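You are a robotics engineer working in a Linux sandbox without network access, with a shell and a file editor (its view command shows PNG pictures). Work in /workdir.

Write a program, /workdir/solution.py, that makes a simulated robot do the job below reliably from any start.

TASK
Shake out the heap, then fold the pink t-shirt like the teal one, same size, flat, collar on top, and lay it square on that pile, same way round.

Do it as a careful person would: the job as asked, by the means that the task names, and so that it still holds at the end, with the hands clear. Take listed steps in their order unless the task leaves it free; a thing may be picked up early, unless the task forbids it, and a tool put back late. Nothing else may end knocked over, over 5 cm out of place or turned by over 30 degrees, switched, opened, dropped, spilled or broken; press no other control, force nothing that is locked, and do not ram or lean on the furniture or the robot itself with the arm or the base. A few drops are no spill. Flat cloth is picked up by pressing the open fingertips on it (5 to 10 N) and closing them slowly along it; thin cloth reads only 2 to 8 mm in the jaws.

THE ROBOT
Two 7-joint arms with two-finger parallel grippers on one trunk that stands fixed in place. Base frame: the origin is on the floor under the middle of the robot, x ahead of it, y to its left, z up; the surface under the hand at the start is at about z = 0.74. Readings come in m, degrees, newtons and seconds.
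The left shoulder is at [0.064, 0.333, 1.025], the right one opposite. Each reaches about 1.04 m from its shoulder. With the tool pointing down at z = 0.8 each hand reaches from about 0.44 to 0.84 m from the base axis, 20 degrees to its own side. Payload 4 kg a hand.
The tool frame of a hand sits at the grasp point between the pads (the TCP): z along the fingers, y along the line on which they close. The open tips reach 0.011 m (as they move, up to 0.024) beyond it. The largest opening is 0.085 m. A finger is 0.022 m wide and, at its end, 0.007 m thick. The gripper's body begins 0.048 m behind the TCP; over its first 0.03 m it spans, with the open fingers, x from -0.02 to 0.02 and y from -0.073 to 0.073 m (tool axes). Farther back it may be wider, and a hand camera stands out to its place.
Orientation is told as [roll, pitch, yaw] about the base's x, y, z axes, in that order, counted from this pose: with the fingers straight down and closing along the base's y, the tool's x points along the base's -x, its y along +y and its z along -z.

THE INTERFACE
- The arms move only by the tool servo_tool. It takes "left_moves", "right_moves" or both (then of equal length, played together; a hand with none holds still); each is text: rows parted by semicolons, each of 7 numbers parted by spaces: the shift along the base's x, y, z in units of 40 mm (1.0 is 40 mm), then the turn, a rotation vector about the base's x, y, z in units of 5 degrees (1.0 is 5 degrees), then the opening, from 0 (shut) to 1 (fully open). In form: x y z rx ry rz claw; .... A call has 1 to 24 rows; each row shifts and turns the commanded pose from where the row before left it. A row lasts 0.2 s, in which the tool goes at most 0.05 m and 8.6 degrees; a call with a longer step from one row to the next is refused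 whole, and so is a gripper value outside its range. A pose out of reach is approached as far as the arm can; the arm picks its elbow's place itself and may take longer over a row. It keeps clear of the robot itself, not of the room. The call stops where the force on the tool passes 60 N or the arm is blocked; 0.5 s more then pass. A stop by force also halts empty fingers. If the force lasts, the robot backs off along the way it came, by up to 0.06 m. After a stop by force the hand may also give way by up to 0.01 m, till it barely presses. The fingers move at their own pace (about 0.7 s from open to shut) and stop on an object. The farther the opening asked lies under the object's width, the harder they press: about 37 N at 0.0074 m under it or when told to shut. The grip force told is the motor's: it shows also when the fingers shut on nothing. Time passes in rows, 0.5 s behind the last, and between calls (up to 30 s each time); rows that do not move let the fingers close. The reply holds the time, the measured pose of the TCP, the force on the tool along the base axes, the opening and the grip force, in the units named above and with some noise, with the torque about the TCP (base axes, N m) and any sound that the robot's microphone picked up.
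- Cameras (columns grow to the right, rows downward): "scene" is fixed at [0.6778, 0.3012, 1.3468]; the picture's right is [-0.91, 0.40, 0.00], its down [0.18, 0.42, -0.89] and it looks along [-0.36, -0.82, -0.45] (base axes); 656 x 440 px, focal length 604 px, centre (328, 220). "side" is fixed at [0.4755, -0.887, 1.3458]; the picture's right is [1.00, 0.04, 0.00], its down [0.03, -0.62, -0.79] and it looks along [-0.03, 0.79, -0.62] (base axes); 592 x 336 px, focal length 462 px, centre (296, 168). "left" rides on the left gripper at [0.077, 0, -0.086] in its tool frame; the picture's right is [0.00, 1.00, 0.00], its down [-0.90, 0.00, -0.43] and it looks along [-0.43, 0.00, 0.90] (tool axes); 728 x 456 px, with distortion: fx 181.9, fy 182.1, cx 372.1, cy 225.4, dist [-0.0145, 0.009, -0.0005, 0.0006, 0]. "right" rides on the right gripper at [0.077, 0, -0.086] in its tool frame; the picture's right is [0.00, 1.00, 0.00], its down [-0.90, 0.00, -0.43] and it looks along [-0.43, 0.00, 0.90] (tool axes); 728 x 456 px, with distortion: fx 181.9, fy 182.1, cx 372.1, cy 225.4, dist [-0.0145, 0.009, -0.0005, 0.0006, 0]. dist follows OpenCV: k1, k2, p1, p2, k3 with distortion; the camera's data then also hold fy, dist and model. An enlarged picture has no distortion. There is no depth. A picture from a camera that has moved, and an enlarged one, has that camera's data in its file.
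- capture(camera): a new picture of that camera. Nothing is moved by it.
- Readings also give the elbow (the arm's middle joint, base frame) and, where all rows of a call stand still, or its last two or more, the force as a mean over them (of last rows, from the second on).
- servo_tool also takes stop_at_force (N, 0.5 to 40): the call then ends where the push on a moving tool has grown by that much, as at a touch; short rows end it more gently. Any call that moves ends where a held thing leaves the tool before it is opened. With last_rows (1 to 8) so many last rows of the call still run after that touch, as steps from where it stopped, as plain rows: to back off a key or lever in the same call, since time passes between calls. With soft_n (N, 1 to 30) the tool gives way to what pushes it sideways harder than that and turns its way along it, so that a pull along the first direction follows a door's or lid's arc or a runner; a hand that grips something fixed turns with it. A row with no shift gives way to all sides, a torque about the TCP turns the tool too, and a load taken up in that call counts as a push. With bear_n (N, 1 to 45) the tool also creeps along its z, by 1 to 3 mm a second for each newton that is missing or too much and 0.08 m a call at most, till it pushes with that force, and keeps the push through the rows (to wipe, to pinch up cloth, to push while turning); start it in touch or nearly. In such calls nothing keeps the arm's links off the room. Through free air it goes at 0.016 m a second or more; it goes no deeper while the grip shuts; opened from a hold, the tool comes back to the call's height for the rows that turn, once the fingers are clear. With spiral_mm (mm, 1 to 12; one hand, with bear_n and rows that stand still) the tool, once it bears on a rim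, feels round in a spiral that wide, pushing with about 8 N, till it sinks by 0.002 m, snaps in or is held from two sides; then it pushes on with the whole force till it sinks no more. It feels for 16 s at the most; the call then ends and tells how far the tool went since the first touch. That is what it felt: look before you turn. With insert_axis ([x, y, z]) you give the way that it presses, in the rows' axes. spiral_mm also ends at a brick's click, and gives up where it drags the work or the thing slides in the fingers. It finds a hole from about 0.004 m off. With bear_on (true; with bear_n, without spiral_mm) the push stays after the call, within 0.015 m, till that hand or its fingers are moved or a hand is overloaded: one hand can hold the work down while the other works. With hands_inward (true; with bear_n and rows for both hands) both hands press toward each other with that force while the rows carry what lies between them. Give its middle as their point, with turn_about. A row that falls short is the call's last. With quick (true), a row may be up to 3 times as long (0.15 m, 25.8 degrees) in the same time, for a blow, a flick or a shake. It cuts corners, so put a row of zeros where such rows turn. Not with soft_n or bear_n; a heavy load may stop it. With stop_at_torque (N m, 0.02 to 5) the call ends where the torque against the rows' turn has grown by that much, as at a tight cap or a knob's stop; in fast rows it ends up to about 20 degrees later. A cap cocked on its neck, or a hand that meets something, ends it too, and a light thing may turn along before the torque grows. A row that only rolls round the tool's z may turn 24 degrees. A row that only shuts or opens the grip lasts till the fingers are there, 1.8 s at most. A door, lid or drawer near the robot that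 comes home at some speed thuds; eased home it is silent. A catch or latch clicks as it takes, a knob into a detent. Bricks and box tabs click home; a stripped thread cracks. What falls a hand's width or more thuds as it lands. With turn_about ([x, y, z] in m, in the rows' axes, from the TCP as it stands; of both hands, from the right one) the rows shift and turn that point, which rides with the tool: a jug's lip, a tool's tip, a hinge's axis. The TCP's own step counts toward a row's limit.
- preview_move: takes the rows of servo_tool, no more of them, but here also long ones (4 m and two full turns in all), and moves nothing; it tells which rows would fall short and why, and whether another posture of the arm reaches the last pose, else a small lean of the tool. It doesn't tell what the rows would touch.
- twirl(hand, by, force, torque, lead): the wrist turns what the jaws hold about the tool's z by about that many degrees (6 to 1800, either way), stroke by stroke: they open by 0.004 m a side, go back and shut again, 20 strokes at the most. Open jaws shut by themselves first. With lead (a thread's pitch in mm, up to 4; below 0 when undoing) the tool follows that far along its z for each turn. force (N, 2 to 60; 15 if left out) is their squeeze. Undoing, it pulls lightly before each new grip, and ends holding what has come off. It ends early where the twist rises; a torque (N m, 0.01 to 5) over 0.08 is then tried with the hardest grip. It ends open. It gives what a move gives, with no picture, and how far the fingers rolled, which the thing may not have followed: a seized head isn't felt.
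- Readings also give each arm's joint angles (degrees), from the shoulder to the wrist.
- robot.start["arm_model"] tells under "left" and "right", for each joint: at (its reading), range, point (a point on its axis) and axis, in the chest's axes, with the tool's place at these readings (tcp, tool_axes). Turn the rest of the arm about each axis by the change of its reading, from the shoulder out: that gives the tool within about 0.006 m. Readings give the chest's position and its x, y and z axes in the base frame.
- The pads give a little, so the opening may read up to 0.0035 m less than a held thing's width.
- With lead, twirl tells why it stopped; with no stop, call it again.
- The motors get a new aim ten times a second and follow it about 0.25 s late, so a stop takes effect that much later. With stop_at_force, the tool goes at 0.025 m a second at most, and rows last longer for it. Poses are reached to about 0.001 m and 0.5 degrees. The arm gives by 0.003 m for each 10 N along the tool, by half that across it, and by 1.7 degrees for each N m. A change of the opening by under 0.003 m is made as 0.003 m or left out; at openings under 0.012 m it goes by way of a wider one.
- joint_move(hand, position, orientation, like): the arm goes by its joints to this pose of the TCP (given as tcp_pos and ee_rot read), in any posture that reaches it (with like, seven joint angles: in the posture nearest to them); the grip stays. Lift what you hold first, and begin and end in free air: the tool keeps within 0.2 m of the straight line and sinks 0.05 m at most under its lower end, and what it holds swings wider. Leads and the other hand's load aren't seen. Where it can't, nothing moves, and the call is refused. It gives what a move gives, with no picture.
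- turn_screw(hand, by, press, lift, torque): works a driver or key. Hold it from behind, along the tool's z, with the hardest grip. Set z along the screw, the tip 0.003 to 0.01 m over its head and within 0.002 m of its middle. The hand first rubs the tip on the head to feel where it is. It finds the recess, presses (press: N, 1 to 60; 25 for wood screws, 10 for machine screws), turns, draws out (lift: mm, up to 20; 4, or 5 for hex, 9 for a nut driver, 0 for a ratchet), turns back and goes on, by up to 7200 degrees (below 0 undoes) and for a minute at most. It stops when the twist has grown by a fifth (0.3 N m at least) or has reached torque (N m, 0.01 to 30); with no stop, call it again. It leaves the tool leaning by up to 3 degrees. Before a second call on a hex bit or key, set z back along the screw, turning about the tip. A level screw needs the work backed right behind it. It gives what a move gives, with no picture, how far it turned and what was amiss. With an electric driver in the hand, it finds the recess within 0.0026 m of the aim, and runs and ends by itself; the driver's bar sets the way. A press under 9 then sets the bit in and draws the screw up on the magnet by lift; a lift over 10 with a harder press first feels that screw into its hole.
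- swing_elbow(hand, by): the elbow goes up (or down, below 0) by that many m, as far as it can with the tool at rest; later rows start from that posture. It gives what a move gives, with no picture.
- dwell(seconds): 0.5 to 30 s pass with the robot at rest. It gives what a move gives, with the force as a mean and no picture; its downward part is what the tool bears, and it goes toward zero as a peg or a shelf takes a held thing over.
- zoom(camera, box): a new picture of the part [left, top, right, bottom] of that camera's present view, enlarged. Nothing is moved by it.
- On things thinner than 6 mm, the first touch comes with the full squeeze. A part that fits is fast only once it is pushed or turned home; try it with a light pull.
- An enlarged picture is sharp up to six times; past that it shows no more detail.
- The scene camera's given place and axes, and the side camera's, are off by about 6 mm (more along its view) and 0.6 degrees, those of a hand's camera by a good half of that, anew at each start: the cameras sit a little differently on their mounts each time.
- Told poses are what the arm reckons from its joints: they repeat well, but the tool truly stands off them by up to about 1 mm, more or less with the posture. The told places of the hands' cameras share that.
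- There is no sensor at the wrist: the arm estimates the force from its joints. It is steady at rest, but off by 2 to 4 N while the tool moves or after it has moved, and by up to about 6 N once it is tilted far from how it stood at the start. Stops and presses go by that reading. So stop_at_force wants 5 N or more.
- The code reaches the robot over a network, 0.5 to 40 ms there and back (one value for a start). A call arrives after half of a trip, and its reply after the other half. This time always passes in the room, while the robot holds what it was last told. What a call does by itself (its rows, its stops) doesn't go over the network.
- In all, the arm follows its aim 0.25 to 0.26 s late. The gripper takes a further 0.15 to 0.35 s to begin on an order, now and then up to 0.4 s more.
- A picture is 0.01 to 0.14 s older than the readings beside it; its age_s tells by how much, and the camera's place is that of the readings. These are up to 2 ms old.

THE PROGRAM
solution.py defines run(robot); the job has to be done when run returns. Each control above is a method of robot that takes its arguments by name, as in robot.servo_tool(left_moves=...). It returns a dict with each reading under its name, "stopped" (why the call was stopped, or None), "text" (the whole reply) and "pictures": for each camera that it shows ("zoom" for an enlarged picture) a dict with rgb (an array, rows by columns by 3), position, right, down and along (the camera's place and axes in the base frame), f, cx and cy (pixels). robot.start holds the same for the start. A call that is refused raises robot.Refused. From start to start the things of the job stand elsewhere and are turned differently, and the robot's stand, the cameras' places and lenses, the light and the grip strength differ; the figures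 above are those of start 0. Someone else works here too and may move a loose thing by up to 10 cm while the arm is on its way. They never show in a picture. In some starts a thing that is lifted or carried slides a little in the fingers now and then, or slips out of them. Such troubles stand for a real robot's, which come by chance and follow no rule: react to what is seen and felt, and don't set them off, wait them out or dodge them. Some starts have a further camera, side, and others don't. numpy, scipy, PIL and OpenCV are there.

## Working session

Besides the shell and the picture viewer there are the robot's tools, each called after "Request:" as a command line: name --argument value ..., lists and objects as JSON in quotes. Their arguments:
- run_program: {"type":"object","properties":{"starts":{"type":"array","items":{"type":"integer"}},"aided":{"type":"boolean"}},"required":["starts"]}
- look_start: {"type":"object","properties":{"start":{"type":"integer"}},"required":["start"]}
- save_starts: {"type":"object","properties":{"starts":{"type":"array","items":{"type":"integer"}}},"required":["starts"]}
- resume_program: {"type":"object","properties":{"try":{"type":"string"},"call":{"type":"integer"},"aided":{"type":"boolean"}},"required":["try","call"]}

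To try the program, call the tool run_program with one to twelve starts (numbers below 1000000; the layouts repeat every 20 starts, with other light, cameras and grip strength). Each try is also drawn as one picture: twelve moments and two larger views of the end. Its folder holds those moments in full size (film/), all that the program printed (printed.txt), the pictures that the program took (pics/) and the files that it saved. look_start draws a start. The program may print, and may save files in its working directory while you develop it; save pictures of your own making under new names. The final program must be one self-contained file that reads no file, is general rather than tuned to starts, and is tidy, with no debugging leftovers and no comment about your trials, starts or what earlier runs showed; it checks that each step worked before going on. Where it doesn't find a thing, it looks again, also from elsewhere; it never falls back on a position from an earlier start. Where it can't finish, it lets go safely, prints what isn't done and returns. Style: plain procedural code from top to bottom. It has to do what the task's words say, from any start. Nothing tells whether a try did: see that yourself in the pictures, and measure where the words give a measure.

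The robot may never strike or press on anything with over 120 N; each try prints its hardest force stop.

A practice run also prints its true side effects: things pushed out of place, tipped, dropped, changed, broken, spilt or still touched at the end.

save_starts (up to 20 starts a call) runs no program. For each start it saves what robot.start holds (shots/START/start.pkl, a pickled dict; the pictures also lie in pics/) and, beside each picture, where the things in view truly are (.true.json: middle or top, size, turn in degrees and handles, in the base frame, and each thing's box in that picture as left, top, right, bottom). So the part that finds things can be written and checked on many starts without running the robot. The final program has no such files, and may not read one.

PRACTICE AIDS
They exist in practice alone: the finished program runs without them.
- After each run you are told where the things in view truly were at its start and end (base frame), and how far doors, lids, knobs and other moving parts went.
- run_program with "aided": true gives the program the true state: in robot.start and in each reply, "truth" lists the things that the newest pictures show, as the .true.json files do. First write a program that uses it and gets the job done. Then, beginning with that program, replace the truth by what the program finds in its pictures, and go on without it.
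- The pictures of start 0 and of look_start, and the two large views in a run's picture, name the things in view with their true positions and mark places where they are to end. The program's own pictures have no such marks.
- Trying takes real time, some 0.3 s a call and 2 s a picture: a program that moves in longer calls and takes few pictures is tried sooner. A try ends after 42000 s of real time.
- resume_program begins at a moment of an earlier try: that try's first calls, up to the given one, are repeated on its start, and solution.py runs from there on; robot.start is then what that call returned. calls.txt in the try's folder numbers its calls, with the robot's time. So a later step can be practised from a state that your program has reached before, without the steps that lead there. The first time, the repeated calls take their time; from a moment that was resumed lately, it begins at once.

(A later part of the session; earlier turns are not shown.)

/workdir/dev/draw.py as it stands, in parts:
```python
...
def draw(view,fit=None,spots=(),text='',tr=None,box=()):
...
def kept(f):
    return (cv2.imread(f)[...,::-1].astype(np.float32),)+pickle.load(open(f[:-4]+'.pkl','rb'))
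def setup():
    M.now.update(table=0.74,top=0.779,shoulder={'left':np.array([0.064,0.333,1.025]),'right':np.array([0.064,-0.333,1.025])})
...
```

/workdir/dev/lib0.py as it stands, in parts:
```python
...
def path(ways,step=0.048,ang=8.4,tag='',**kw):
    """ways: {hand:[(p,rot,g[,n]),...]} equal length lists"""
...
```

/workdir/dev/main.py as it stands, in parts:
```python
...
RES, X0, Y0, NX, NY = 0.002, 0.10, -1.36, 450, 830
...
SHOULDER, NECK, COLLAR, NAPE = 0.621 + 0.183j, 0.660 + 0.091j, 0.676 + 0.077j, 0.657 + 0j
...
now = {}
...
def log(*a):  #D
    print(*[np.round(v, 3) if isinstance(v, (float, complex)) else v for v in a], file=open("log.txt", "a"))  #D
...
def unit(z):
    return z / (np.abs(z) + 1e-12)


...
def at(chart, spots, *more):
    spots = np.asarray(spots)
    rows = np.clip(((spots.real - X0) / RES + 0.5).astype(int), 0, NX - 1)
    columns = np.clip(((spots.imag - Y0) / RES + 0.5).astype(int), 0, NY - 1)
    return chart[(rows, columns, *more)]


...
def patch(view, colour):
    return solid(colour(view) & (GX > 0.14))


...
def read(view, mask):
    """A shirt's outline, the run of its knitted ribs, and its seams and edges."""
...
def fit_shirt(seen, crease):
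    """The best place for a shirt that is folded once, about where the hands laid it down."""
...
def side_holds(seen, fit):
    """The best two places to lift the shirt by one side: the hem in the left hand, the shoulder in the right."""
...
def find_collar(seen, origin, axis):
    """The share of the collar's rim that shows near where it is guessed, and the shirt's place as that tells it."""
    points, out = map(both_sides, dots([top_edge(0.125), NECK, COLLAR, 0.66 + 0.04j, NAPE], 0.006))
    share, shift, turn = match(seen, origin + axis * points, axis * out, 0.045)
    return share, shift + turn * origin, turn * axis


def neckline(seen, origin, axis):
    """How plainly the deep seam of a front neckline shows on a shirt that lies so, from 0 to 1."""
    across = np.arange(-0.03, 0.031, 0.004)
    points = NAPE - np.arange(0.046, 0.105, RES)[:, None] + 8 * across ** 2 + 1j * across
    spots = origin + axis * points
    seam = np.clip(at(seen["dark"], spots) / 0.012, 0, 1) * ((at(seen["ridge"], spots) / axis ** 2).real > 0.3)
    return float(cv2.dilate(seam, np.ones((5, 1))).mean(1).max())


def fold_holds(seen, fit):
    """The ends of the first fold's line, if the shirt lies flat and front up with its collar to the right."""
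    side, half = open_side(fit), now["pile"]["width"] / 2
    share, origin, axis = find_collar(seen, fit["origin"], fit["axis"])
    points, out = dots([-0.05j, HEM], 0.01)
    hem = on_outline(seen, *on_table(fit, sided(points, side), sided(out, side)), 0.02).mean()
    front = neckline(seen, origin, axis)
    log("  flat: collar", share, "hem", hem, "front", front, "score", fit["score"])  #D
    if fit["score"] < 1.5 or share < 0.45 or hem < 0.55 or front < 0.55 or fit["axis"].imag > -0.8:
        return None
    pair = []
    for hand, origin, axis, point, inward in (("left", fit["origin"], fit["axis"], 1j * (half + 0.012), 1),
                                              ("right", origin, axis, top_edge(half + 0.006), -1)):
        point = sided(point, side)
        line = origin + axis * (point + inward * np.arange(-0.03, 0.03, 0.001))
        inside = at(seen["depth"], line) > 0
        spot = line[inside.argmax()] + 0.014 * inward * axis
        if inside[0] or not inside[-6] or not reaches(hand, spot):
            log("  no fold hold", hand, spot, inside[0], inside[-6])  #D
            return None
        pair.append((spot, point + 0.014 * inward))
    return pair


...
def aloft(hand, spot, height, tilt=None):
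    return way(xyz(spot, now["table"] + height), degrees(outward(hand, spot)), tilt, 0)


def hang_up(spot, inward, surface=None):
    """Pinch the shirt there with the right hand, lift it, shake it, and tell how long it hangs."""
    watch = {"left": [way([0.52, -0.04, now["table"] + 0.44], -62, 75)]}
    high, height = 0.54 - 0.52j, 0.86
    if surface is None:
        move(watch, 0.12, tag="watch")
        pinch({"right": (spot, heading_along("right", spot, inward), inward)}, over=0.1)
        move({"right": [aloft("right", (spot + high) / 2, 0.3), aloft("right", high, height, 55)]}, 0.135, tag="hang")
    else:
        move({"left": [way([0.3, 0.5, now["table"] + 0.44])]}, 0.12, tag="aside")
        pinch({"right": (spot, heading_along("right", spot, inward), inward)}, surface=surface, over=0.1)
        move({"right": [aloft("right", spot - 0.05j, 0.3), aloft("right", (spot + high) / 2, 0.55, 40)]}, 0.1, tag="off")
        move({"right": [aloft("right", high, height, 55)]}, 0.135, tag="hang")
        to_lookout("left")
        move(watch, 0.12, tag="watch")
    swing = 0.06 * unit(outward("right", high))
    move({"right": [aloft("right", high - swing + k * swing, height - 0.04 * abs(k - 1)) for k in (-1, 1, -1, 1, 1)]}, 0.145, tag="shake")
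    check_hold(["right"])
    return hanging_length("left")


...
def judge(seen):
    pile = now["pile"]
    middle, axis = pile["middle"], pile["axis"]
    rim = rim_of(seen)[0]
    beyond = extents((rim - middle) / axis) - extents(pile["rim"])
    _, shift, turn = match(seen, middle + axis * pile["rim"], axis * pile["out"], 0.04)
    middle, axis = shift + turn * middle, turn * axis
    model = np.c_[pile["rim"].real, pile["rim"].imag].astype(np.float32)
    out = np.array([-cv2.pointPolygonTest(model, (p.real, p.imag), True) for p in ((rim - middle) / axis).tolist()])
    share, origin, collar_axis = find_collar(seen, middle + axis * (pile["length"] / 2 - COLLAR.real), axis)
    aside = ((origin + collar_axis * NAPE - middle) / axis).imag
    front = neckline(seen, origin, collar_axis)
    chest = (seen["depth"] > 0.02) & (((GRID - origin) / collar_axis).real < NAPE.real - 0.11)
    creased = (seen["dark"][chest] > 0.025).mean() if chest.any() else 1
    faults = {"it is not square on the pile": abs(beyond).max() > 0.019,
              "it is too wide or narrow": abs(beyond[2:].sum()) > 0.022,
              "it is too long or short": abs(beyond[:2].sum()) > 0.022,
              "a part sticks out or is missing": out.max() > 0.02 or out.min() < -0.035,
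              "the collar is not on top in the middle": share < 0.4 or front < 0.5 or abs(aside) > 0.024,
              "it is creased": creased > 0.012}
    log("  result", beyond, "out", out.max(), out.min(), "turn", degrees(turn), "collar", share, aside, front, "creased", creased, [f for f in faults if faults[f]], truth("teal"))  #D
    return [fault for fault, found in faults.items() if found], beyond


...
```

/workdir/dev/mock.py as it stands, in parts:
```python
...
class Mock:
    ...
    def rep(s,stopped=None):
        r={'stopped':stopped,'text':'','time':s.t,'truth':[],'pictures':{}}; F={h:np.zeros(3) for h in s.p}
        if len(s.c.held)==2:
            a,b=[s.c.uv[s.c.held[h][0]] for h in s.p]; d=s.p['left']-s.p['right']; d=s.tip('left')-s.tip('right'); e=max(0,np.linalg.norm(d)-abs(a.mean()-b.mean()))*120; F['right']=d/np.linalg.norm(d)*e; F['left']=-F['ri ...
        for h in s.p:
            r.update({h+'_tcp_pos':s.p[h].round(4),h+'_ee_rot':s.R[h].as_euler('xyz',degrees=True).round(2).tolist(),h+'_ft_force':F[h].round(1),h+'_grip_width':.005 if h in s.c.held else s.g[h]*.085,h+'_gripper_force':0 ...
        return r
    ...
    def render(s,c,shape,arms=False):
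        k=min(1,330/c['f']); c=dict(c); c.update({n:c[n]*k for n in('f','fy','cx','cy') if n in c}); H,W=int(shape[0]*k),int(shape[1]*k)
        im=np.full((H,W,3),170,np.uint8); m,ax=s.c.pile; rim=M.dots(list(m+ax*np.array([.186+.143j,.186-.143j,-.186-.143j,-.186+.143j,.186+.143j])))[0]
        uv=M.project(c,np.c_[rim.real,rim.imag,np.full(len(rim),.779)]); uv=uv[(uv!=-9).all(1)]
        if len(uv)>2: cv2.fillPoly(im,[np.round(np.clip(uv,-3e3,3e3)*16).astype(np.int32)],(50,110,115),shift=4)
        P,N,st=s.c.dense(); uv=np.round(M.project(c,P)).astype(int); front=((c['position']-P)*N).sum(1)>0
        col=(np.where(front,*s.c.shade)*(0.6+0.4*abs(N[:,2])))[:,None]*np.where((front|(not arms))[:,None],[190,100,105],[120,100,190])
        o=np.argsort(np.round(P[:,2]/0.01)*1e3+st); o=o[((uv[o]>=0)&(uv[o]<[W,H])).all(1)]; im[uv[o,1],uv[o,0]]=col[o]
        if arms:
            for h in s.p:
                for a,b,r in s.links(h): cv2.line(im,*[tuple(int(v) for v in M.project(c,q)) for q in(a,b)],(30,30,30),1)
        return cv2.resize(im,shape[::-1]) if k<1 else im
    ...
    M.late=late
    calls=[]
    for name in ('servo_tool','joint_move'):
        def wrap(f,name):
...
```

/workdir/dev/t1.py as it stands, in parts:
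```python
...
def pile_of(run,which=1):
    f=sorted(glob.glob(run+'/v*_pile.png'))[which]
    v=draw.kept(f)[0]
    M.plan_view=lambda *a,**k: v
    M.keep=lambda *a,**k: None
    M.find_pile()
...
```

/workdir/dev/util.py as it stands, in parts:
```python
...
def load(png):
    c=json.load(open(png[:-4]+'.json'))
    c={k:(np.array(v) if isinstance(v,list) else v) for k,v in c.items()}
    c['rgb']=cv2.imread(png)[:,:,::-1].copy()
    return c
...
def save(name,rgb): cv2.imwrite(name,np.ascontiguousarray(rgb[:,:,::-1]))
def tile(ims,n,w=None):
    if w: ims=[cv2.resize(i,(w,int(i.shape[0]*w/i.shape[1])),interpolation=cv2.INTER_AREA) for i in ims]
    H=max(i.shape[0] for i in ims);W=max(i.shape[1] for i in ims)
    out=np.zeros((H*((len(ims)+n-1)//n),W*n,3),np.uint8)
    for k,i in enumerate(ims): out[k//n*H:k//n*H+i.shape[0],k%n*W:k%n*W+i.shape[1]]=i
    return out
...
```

```bash
cd /workdir; sed -n '/^def hold_edge/,$p' dev/main_r1.py | head -120; sed -n '/^def within_reach/,/^def way/p' dev/main_r1.py
```

```text
def hold_edge(centre, direction, span, height, leans, tilts):
    """Waypoints for both hands on a level edge, the left one ahead in that direction."""
    return [way(xyz(centre + k * span / 2 * direction, height), degrees(direction), tilt, lean)
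            for k, tilt, lean in zip((1, -1), tilts, leans)]


def high_pose():
    """Leans and tilts of the hands high over the pile, where the left one must stay under the shelf."""
    return (-45, 20), (np.interp(now["pile"]["middle"].real, [0.46, 0.58], [20, 58]), 16)


def lift_package(crease, collar_left, overlap):
    """Lift the half-folded shirt by both ends of its folded edge. Returns the span and the shirt's length."""
    seen = look_at_shirt(0.008)
    find_pile()
    (left, right), inward = near_edge(seen, crease)
    along = unit(left - right)
    shoulder = crease[0] + (0 if collar_left else overlap) * along
    spots = {"left": shoulder - (overlap + 0.02) * along, "right": right + 0.02 * along}
    spots = {h: s + inward * (0.012 - beside(s, (left, inward))) for h, s in spots.items()}
    keep("lift", seen, None, [left, right, *spots.values()])  #D
    heading = degrees(along)
    pinch({"left": (spots["left"], heading - 12, 0), "right": (spots["right"], heading, 0)}, variant(0.5, 0.65, by=4))
    snap("left", "edge held"); snap("right", "edge held")  #D
    span = abs(spots["left"] - spots["right"]) + 0.003
    pile, table = now["pile"], now["table"]
    length = abs(shoulder - right) + COLLAR.real - top_edge(pile["width"] / 2).real
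    log("  package", length, span, "collar left", collar_left)  #D
    centre = np.mean(list(spots.values()))
    high = table + SLEEVE.imag + pile["width"] / 2 + 0.07
    move(together(hold_edge(centre + 0.05 * inward, along, span, table + 0.15, (0, 0), (-10, 0)),
                  hold_edge(centre + 0.08 * inward, along, span, high, (-30, -30), (-35, 0)),
                  hold_edge(centre + 0.02 * inward, along, span, high - 0.03, (-30, -30), (-35, 0)),
                  hold_edge(centre + 0.09 * inward, along, span, high, (-30, -30), (-35, 0))), 0.1, tag="lift")
    snaps("lifted")  #D
    move(together(hold_edge((centre + pile["middle"]) / 2 + 0.04, unit(along + pile["axis"]), span, high, (-50, -10), (20, 22))), 0.08, tag="turn")
    check_hold(HANDS)
    return span, 0.02 + span / 2 - length / 2


def lay_on_pile(span, side, trim):
    """Lay the hanging shirt on the pile in a zigzag: first its loose side, then the front over that."""
    pile, top = now["pile"], now["top"]
    axis, width = pile["axis"], pile["width"]
    across, middle = side * 1j * axis, pile["middle"] + axis * trim["along"]
    loose = SLEEVE.imag - width / 2
    spare = variant(0.0, 0.03) if now.get("lays", 0) < 2 else variant(0.03, 0.0)
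    now["lays"] = now.get("lays", 0) + 1; log("  lay", trim, "spare", spare)  #D

    def hold(out, height, leans, tilts):
        return hold_edge(middle + across * out, axis, span, top + height, leans, tilts)

    fold = trim["loose"] - width / 2
    final = (-25, -12) if side > 0 else (-5, 22)
    move(together(hold(fold + loose, width + loose + 0.005, *high_pose()),
                  hold(fold + loose, width + loose, *high_pose())), 0.06, tag="over pile")
    snaps("over pile")  #D
    move(together(hold(fold - spare, width - spare + 0.005, (-30, 15), (30, 0)),
                  hold(fold - spare, width - spare, (-30, 15), (30, 0))), tag="flap")
    snaps("flap")  #D
    move(together(hold(trim["held"] + width / 2 - 0.012, 0.028, final, (0, -3))), tag="panel")
    snaps("panel")  #D
    check_hold(HANDS)
    grips = [complex(*here(h)[:2]) for h in HANDS]
    let_go({h: across for h in HANDS}, 0.45)
    return grips


def inspect(side):
    """How far the shirt's edges lie beyond those of the pile: collar end, near end, held side, loose side."""
    for hand in HANDS[::-1]:
        to_lookout(hand)
    seen = read(plan_view("left", now["top"] + 0.006, is_pink, 2), is_pink)
    pile = now["pile"]
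    spots = (GRID[seen["mask"]] - pile["middle"]) / pile["axis"]
    along, across = spots.real, side * spots.imag
    beyond = np.array([np.percentile(v, 99.5) for v in (along, -along, across, -across)])
    beyond -= np.repeat([pile["length"], pile["width"]], 2) / 2
    keep("result", seen); log("  result", beyond, rectangle(seen["mask"]), pile); snaps("result")  #D
    print("result", np.round(beyond, 3))  #D
    return seen, beyond


def lift_again(seen, grips, side):
    """Take the shirt off the pile by the edge that was held last."""
    axis = now["pile"]["axis"]
    inward = -side * 1j * axis
    spots = [s + 0.006 * inward for s in grips]
    pinch({h: (spot, degrees(axis), 0) for h, spot in zip(HANDS, spots)}, variant(0.5, 0.65, by=4), now["top"])
    snaps("again")  #D
    span, centre = abs(spots[0] - spots[1]) + 0.003, np.mean(spots)
    move(together(hold_edge(centre + 0.2 * inward, axis, span, now["top"] + 0.27, (-30, 15), (30, 0)),
                  hold_edge(centre + 0.1 * inward, axis, span, now["top"] + 0.53, *high_pose())), 0.08, tag="lift again")
    check_hold(HANDS)
    return span


def prepare(robot):
    now.update(robot.start, robot=robot, table=0.74, top=0.78)
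    now.update(t0=time.time(), last=time.time(), sim=now["time"], kept=0, id=int(os.path.basename(os.getcwd()).split("start")[-1].split("_")[0]))  #D
    if now["id"] % 12 >= 6: LOOK["right"] = (LOOK["right"][0], [-47, 24, -20, 42, 9, 112, 32])  #D
    chest = np.array(now["chest position"]), np.array(now["chest axes"])
    now["shoulder"] = {h: chest[0] + np.array(now["arm_model"][h]["point"][1]) @ chest[1] for h in HANDS}
    now["aim"] = {h: np.array([0, 0, 0, 0, 0, 0, 1.0]) for h in HANDS}
    for hand in HANDS:
        resume(hand)
        to_lookout(hand)
    find_pile()
    now["table"] = feel_height("right", 0.42 - 0.85j, now["table"])
    now["top"] = feel_height("left", now["pile"]["middle"] - 0.05, now["table"] + 0.04)
    to_lookout("left")
    find_pile()


def run(robot):
    try:  #D
        prepare(robot)
        seen, fit = shake_out()
        crease, collar_left = fold_side(seen, fit)
        crease, overlap = fold_in_half(crease, collar_left)
def within_reach(hand, state):
    """Keep clear of the wall shelf, and swing the hand till its wrist is in easy reach."""
    state = state.copy()
    state[0] = min(state[0], np.interp(state[2] - now["table"], [0.50, 0.54, 0.60, 0.63], [0.82, 0.73, 0.70, 0.60]))
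    free = np.array([1.0, 1.0, np.clip((state[2] - now["table"] - 0.03) / 0.1, 0, 1)])
    for _ in range(60):
        excess, *swung = strain(hand, state[:, None] + 0.1 * np.eye(7, 4, -2) * [0, 1, 1, 1])
        gain = free * (np.array(swung) - excess) / 0.1
        if excess < 0.001 or np.linalg.norm(gain) < 4e-4:
            break
        state[3:6] -= min(excess / np.linalg.norm(gain), 2) * gain / np.linalg.norm(gain)
    return state


def way(place=None, heading=None, tilt=None, lean=None, grip=None, rows=1):
```

```bash
cd /workdir; python3 - <<'EOF'
s=open('dev/mock.py').read()
s=s.replace("np.array([.186+.143j,.186-.143j,-.186-.143j,-.186+.143j,.186+.143j])","np.array([.145+.143j,.165+.09j,.18+.077j,.162,.18-.077j,.165-.09j,.145-.143j,-.18-.143j,-.18+.143j,.145+.143j])")
s=s.replace("np.full(len(rim),.779)","np.full(len(rim),.763)")
open('dev/mock.py','w').write(s)
EOF
(LIM=110 timeout 550 python3 dev/mock.py 8 flatR > /tmp/m1.txt 2>&1 &) ; LIM=110 timeout 550 python3 dev/mock.py 2 flatR > /tmp/m2.txt 2>&1; sleep 5; cat /tmp/m1.txt /tmp/m2.txt | grep -v UPR;  for k in 8 2; do grep -v "^\[\|^     [lr]:\|pic\|UPR" /tmp/mock/flatR_start$k/log.txt | cut -c1-200 | head -40; done
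```

```text
pile ((0.485-0.056j), np.complex128(0.9945218953682733+0.10452846326765347j))
On the pile: the collar is not on top in the middle
rther(crease, avoid)
                          ~~~~~~~~~~~~^^^^^^^^^^^^^^^
  File "/workdir/dev/mock.py", line 156, in further
    return of(crease,avoid)
  File "/workdir/dev/main.py", line 922, in open_further
    late(7500)  #D
    ~~~~^^^^^^
  File "/workdir/dev/mock.py", line 160, in late
    if r.t>LIM: raise TimeoutError('late')
                ^^^^^^^^^^^^^^^^^^^^^^^^^^
TimeoutError: late

Not done: the collar is not on top in the middle
T 124.13138082498583 real 81.23910093307495
pile ((0.552-0.091j), np.complex128(0.9205048534524404+0.39073112848927377j))
On the pile: it is not square on the pile; it is too wide or narrow; a part sticks out or is missing; the collar is not on top in the middle; it is creased
  t=113 SHELF right [ 0.63 -0.11  1.36]
rkdir/dev/main.py", line 944, in open_further
    keep("tip" if doubt > 2.2 else "shoulder", seen, fit if crease else None, [spot]); late(7000)  #D
                                                                                       ~~~~^^^^^^
  File "/workdir/dev/mock.py", line 160, in late
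    if r.t>LIM: raise TimeoutError('late')
                ^^^^^^^^^^^^^^^^^^^^^^^^^^
TimeoutError: late

Not done: the shirt is not folded
T 134.3812916348584 real 85.95303344726562
  kept 01_pile area 0.1 {}
  pile (0.482-0.057j) 6.054 0.36 0.289 {}
  felt 0.74
  felt 0.779
  kept 02_pile area 0.1 {}
  pile (0.482-0.057j) 5.932 0.36 0.29 {}
  follow pile 0.916 0j 0.0 None None
  fit {'score': np.float64(2.648887571158447), 'origin': np.complex128(0.4322434863378602-0.26102524089874063j), 'axis': np.complex128(0.009280111673910435-0.999956938836528j), 'crease': (np.complex12
  flat: collar 0.897 hem 0.99 front 0.938 score 2.649
  kept 03_fold_side area 0.292 {}
  follow pile 0.916 0j 0.0 None None
  kept 04_half area 0.236 {}
  first fold: collar 0.894 0.115 -2.435 length 0.644 true -0.425
  follow pile 0.916 0j 0.0 None None
  fit {'score': np.float64(1.7820190069837432), 'origin': np.complex128(0.5465997407903579-0.2964567650361339j), 'axis': np.complex128(-0.028562442267056037-0.9995920102170387j), 'crease': (np.complex
  flat: collar 0.886 hem 0.927 front 0.689 score 1.782
  kept 05_fold_side area 0.236 {}
  follow pile 0.916 0j 0.0 None None
  kept 06_half area 0.24 {}
  first fold: collar 0.706 0.11 -3.295 length 0.658 true -0.395
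  follow pile 0.916 0j 0.0 None None
  fit {'score': np.float64(1.6782008729146383), 'origin': np.complex128(0.5483749906776983-0.2889901428461637j), 'axis': np.complex128(-0.033820501576137245-0.9994279232006369j), 'crease': (np.complex
  flat: collar 0.702 hem 0.929 front 0.938 score 1.678
  kept 07_fold_side area 0.24 {}
  follow pile 0.916 0j 0.0 None None
  kept 08_half area 0.237 {}
  first fold: collar 0.711 0.108 -2.435 length 0.646 true -0.404
  follow pile 0.916 0j 0.0 None None
  fit {'score': np.float64(1.6871841694655894), 'origin': np.complex128(0.5344757612696913-0.2834045100424292j), 'axis': np.complex128(-0.011999712002073778-0.9999280008639958j), 'crease': (np.complex
  flat: collar 0.71 hem 0.961 front 0.721 score 1.687
  kept 09_fold_side area 0.237 {}
  follow pile 0.916 0j 0.0 None None
  kept 10_half area 0.239 {}
  first fold: collar 0.602 0.119 -0.573 length 0.648 true -0.408
  slid 0.968 (-0.001-0j) -0.159
  kept 11_hover area 0.141 {}
  slid 0.972 (-0.001-0j) -0.159
  kept 12_hover area 0.141 {}
  follow pile 0.916 0j 0.0 None None
  kept 13_lift area 0.139 {}
  kept 01_pile area 0.099 {}
  pile (0.55-0.092j) 23.199 0.358 0.289 {}
  felt 0.74
  felt 0.779
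  kept 02_pile area 0.1 {}
  pile (0.55-0.092j) 22.906 0.361 0.289 {}
  follow pile 0.943 0j 0.0 None None
  fit {'score': np.float64(2.4894615500347546), 'origin': np.complex128(0.430102817510782-0.2621695450610928j), 'axis': np.complex128(0.013639699479957119-0.9999069749722201j), 'crease': (np.complex12
  flat: collar 0.899 hem 0.903 front 0.938 score 2.489
  kept 03_fold_side area 0.291 {}
  follow pile 0.917 0j 0.0 None None
  kept 04_half area 0.246 {}
  first fold: collar 0.707 0.109 -3.151 length 0.646 true -0.343
  follow pile 0.917 0j 0.0 None None
  fit {'score': np.float64(1.7337066021221341), 'origin': np.complex128(0.5023132595246125-0.3609401794546866j), 'axis': np.complex128(-0.01199971200207377-0.9999280008639957j), 'crease': (np.complex1
  flat: collar 0.71 hem 0.92 front 0.582 score 1.734
  no fold hold left (0.659-0.38j) False True
  side holds 1.702 ((np.complex128(0.6389600203808119-0.3757369561115039j), (0.016+0.14j)), (np.complex128(0.722255009612291-0.9367648344839004j), np.complex128(0.5772960893854748+0.24j)))
  kept 05_side area 0.246 {}
  span 0.542 pull 0.0
  span 0.572 pull 1.0
  span 0.59 pull 3.1
  follow pile 0.917 0j 0.0 None None
  fit {'score': np.float64(2.128329020307205), 'origin': np.complex128(0.39290525974042234-0.3663275843872035j), 'axis': np.complex128(0.16397588585018147-0.986464347485325j), 'crease': (np.complex128
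  flat: collar 0.896 hem 0.945 front 0.875 score 2.128
  kept 06_fold_side area 0.287 {}
  follow pile 0.917 0j 0.0 None None
  kept 07_half area 0.253 {}
  first fold: collar 0.731 0.141 1.862 length 0.629 true -0.383
  slid 0.973 0.001j 0.0
  kept 08_hover area 0.139 {}
  slid 0.952 (-0.001+0.003j) -0.318
  kept 09_hover area 0.139 {}
  follow pile 0.917 0j 0.0 None None
  kept 10_lift area 0.137 {}
  package: lower 0.302 upper 0.303 length 0.37 hem off 0.024
  follow pile 0.647 0j 0.0 None None
  lay {'along': np.float64(-0.023229042468045524), 'held': np.float64(-0.0040223029930577525), 'loose': np.float64(0.0040223029930577525)}
  follow pile 0.302 (-0.003-0.003j) 0.382 None None
  kept 11_result area 0.093 {}
```

```bash
cd /workdir; cat > dev/t3.py <<'EOF'
import sys,glob,pickle,time; sys.path.insert(0,'/workdir/dev')
import numpy as np, cv2, util, draw, t1
import main as M
draw.setup(); ims=[]
lg=M.log
for f in sorted(glob.glob('runs/009_start*/v*half.png')):
    M.log=lambda *a:None; t1.pile_of(f.rsplit('/',1)[0]); M.log=lg
    v,fit,spots,tr,cr=draw.kept(f)
    seen=M.read(v,M.patch(v,M.is_pink)); print(f)
    fit=M.fit_shirt(seen,(spots[0],1+0j)); p=M.fold_holds(seen,fit); q=p or M.side_holds(seen,fit); sp=[a[0] for a in q or []]
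    ims.append(draw.draw(v,fit,sp,f[9:-4]+f" {fit['score']:.2f} {'FOLD' if sp and p else ''}",tr))
for f in sorted(glob.glob('/tmp/mock/flatR_start8/v*.png'))[2:14]:
    v,fit,spots,tr,cr=draw.kept(f); ims.append(draw.draw(v,fit,spots,f[-18:],None))
util.save('view/a.png',util.tile(ims,6,320))
EOF
python3 dev/t3.py | cut -c1-200
```

```text
runs/009_start0/v09_half.png
  flat: collar 0.77 hem 0.81 front 0.587 score 2.12
runs/009_start1/v09_half.png
  flat: collar 0.685 hem 0.648 front 0.502 score 1.606
  side holds 1.34 ((np.complex128(0.6395759021035959-0.22817072194488883j), (0.016+0.19j)), (np.complex128(0.8089251951150539-0.7242004179479347j), (0.5244+0.3428j)))
runs/009_start10/v10_half.png
  flat: collar 0.85 hem 0.887 front 1.0 score 2.028
runs/009_start2/v09_half.png
  flat: collar 0.837 hem 0.936 front 1.0 score 2.044
runs/009_start4/v09_half.png
  flat: collar 0.861 hem 0.913 front 0.875 score 2.042
runs/009_start8/v10_half.png
  flat: collar 0.745 hem 0.879 front 0.822 score 2.046
```

View /workdir/view/a.png

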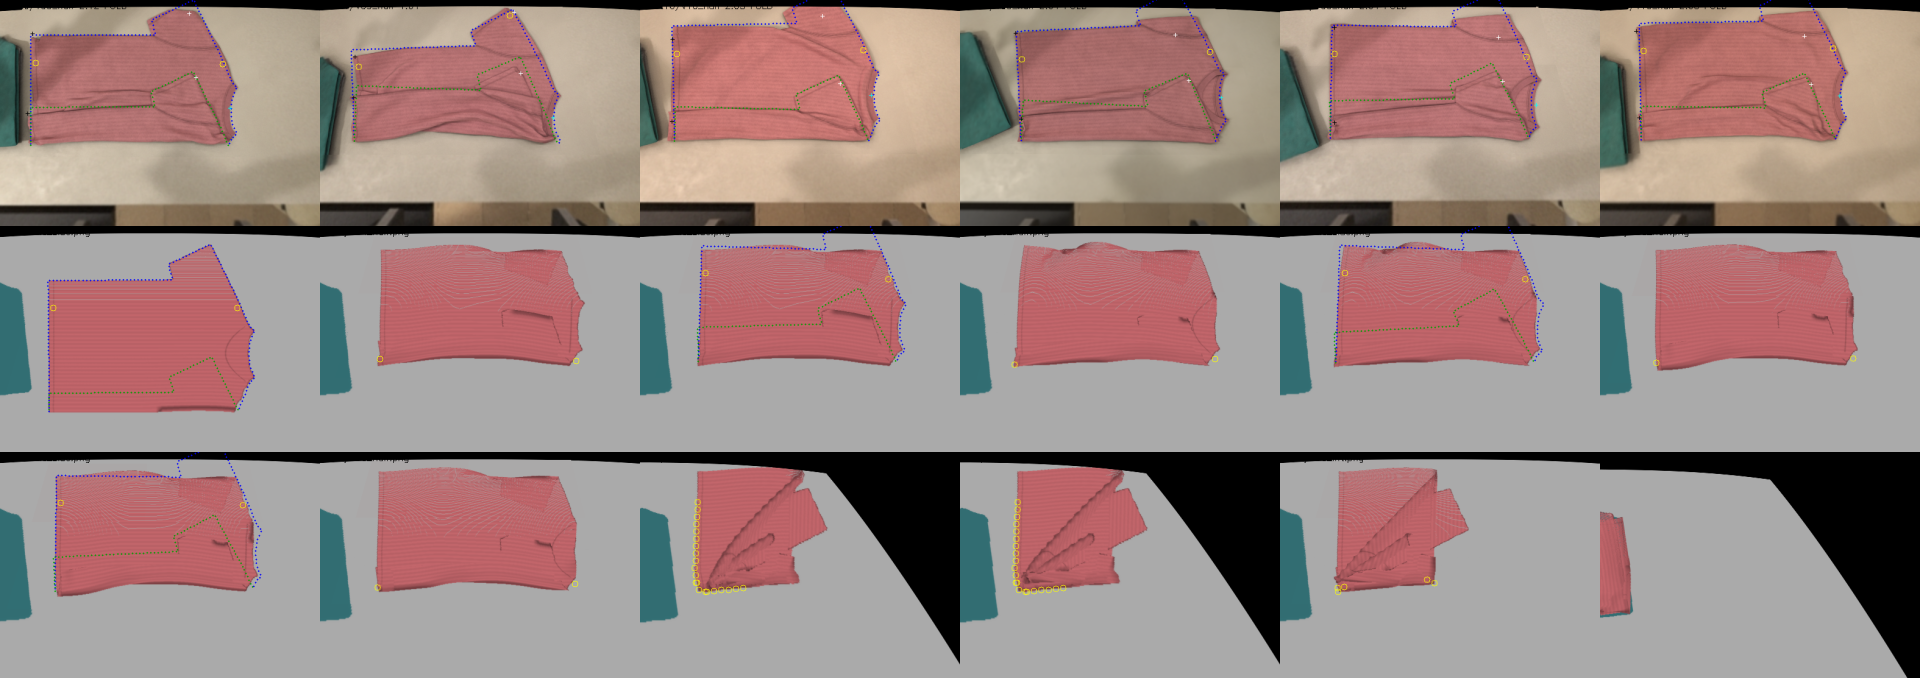

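```bash
cd /workdir; cat > dev/t4.py <<'EOF'
import sys,glob,pickle,time; sys.path.insert(0,'/workdir/dev')
import numpy as np, cv2, util, draw, t1
import main as M
draw.setup(); ims=[]; data=[]
lg=M.log
for f in sorted(glob.glob('runs/009_start*/v*half.png')+glob.glob('runs/009_start*/v*side.png')+glob.glob('runs/009_start8/v*result.png')):
    M.log=lambda *a:None; t1.pile_of(f.rsplit('/',1)[0]); M.log=lg
    v,fit,spots,tr,cr=draw.kept(f)
    seen=M.read(v,M.patch(v,M.is_pink))
    if 'result' in f:
        p=M.now['pile']; o,a=p['middle']+p['axis']*(p['length']/2-M.COLLAR.real),p['axis']
    else:
        fit=M.fit_shirt(seen,(spots[0],1+0j) if 'half' in f else cr); o,a=fit['origin'],fit['axis']
    sh,o,a=M.find_collar(seen,o,a)
    if sh<0.4: continue
    data.append((f,{k:seen[k] for k in('dark','ridge','depth')},o,a))
    u,w=np.meshgrid(np.arange(0.70,0.52,-0.001),np.arange(-.13,.13,.001),indexing='ij'); z=o+a*(u+1j*w)
    im=cv2.remap(v,((z.imag-M.Y0)/M.RES).astype(np.float32),((z.real-M.X0)/M.RES).astype(np.float32),cv2.INTER_CUBIC).clip(0,255).astype(np.uint8)
    for k in range(0,180,20): cv2.line(im,(0,k),(6,k),(0,0,0))
    cv2.putText(im,f[14:-4]+f' {M.neckline(seen,o,a):.2f}',(8,10),0,.4,(0,0,0)); ims.append(im)
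pickle.dump(data,open('/tmp/neck.pkl','wb'))
util.save('view/a.png',util.tile(ims,5,390))
EOF
python3 dev/t4.py | cut -c1-200
```

```text
(no output)
```

View /workdir/view/a.png

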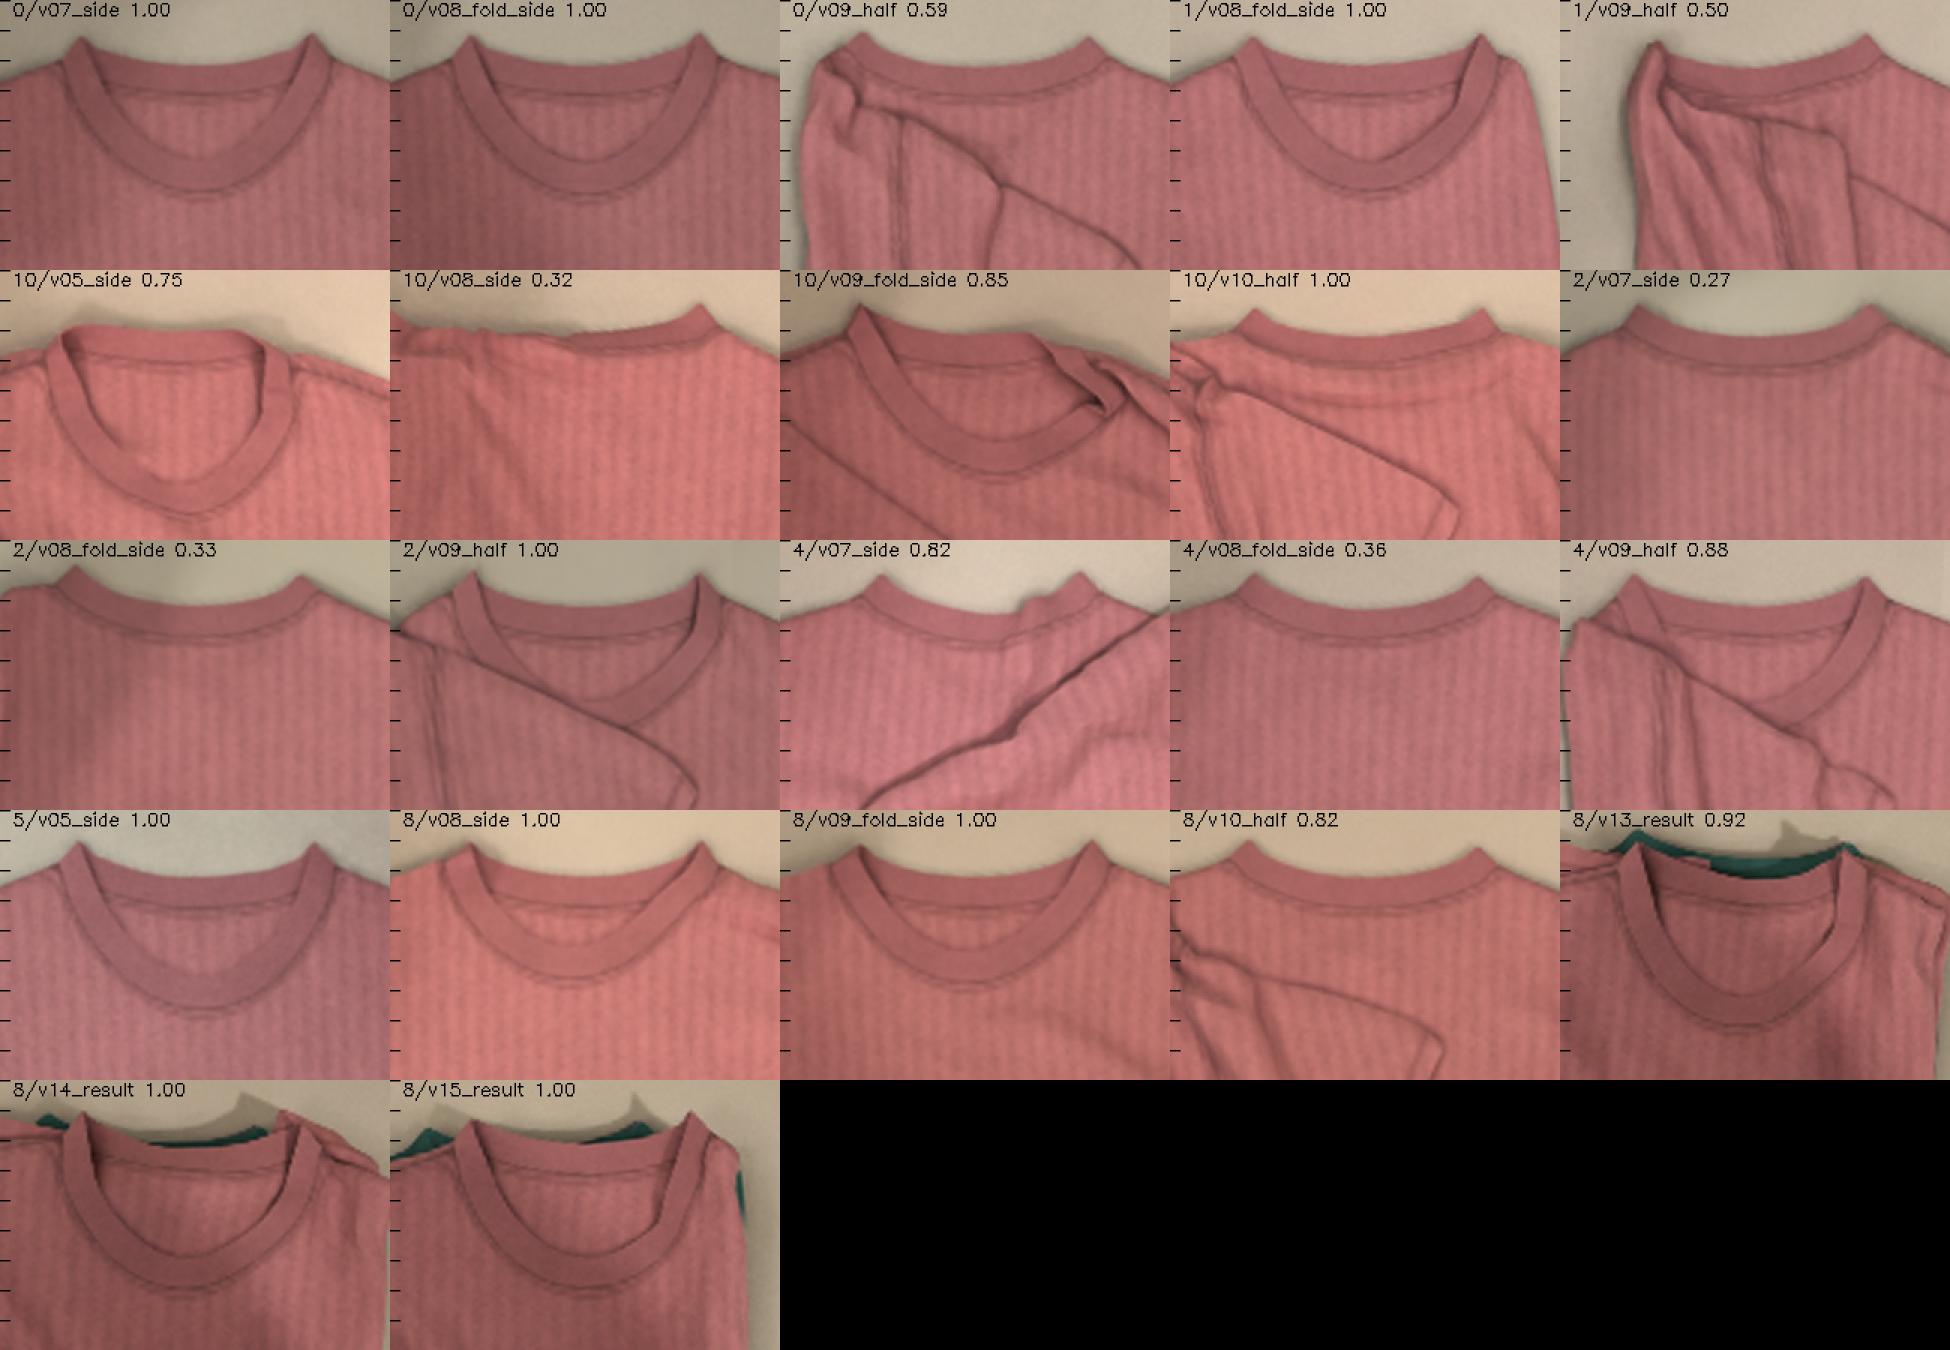

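```bash
cd /workdir; python3 - <<'EOF'
s=open('dev/main.py').read()
a=s.index("def neckline("); b=s.index("def fold_holds(")
s=s[:a]+'''def neckline(seen, origin, axis):
    """How plainly both halves of the front neckline's deep seam show on a shirt that lies so, from 0 to 1."""
    across, depths, best = np.arange(-0.058, 0.059, 0.004), np.arange(0.06, 0.125, RES)[:, None], 0
    for bend in (9, 12, 15):
        for aside in np.arange(-0.02, 0.021, 0.004):
            spots = origin + axis * (NAPE - depths + bend * across ** 2 + 1j * (across + aside))
            normal = axis * unit(1 - 2j * bend * across)
            seam = np.clip(at(seen["dark"], spots) / 0.008, 0, 1) * ((at(seen["ridge"], spots) / normal ** 2).real > 0.75)
            halves = np.split(cv2.dilate(seam, np.ones((4, 1))), 2, axis=1)
            best = max(best, np.minimum(*(half.mean(1) for half in halves)).max())
    return float(best)


'''+s[b:]
open('dev/main.py','w').write(s)
EOF
python3 - <<'EOF'
import sys,pickle; sys.path.insert(0,'/workdir/dev')
import main as M
for f,seen,o,a in pickle.load(open('/tmp/neck.pkl','rb')): print(f[14:],round(M.neckline(seen,o,a),2))
EOF
```

```text
0/v07_side.png 1.0
0/v08_fold_side.png 1.0
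0/v09_half.png 0.41
1/v08_fold_side.png 1.0
1/v09_half.png 0.55
10/v05_side.png 1.0
10/v08_side.png 0.36
10/v09_fold_side.png 1.0
10/v10_half.png 0.29
2/v07_side.png 0.23
2/v08_fold_side.png 0.24
2/v09_half.png 1.0
4/v07_side.png 0.42
4/v08_fold_side.png 0.27
4/v09_half.png 0.93
5/v05_side.png 1.0
8/v08_side.png 1.0
8/v09_fold_side.png 1.0
8/v10_half.png 0.37
8/v13_result.png 1.0
8/v14_result.png 1.0
8/v15_result.png 1.0
```

```bash
cd /workdir; python3 - <<'EOF'
s=open('dev/main.py').read()
s=s.replace("or front < 0.55 or","or front < 0.75 or").replace("share < 0.4 or front < 0.5 or","share < 0.4 or front < 0.7 or")
s=s.replace('aloft("right", spot - 0.05j, 0.3), aloft("right", (spot + high) / 2, 0.55, 40)','aloft("right", spot - 0.05j, 0.3, 30), aloft("right", (spot + high) / 2, 0.55, 55)')
open('dev/main.py','w').write(s)
s=open('dev/mock.py').read()
s=s.replace("    calls=[]\n","""    if os.environ.get('FORCE'):
        M.edge_to_collar=lambda *a:0.143
        jd=M.judge; cnt=[0]
        def judge(seen):
            f,b=jd(seen); cnt[0]+=1
            return (["it is not square on the pile"] if cnt[0]==1 else ["it is creased"]),b
        M.judge=judge
    if os.environ.get('SLIP'):
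        ch=M.check_hold; n=[0]
        def check(hands):
            n[0]+=1
            if str(n[0]) in os.environ['SLIP'].split(','): r.c.held.pop(hands[0],None); M.now.update(r.rep()); M.log('SLIP')
            ch(hands)
        M.check_hold=check
    calls=[]
""",1)
open('dev/mock.py','w').write(s)
EOF
python3 - <<'EOF'
import json,glob
for k in range(20):
    for f in glob.glob(f'/workdir/shots/{k}/pics/*.true.json'):
        t=json.load(open(f)); t=t['things'] if isinstance(t,dict) else t
        x=[x for x in t if 'teal' in x['name']]
        if x: print(k,x[0]['centre'][:2],x[0]['yaw']+90,end=' | '); break
EOF
(FORCE=1 LIM=100 timeout 550 python3 dev/mock.py 7 flatR > /tmp/m1.txt 2>&1 &) ; FORCE=1 LIM=100 timeout 550 python3 dev/mock.py 0 flatR > /tmp/m2.txt 2>&1; sleep 10; cat /tmp/m1.txt /tmp/m2.txt | grep -v "UPR\|\^\^\|File"
```

```text
0 [0.568, -0.032] 1.0 | 1 [0.497, -0.03] -8.0 | 2 [0.552, -0.091] 23.0 | 3 [0.526, -0.01] -14.0 | 4 [0.497, -0.068] 20.0 | 5 [0.526, -0.003] 7.0 | 6 [0.488, 0.023] -2.0 | 7 [0.425, -0.076] -4.0 | 8 [0.485, -0.056] 6.0 | 9 [0.55, -0.046] -13.0 | 10 [0.539, -0.011] 12.0 | 11 [0.485, -0.059] 12.0 | 12 [0.455, -0.013] 0.0 | 13 [0.582, -0.086] 6.0 | 14 [0.557, -0.047] 20.0 | 15 [0.542, -0.03] -11.0 | 16 [0.508, 0.05] 1.0 | 17 [0.578, 0.038] 2.0 | 18 [0.54, -0.057] 17.0 | 19 [0.511, 0.013] -2.0 | pile ((0.425-0.076j), np.complex128(0.9975640502598242-0.0697564737441253j))
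  t=59 IK right 0.000 [ 0.34 -0.26  1.33] [-75. -18. -40.  65. -33. 115.  48.]
On the pile: it is creased
rkdir/dev/main.py", line 948, in open_further
    keep("tip" if doubt > 2.2 else "shoulder", seen, fit if crease else None, [spot]); late(7000)  #D
    if r.t>LIM: raise TimeoutError('late')
TimeoutError: late

Not done: the shirt is not folded
T 121.43859131864754 real 79.02704691886902
pile ((0.568-0.032j), np.complex128(0.9998476951563913+0.01745240643728351j))
  t=78 SHELF left [0.64 0.07 1.4 ]
On the pile: it is creased
rkdir/dev/main.py", line 948, in open_further
    keep("tip" if doubt > 2.2 else "shoulder", seen, fit if crease else None, [spot]); late(7000)  #D
    if r.t>LIM: raise TimeoutError('late')
TimeoutError: late

Not done: the shirt is not folded
T 119.21003763803641 real 77.47147703170776
```

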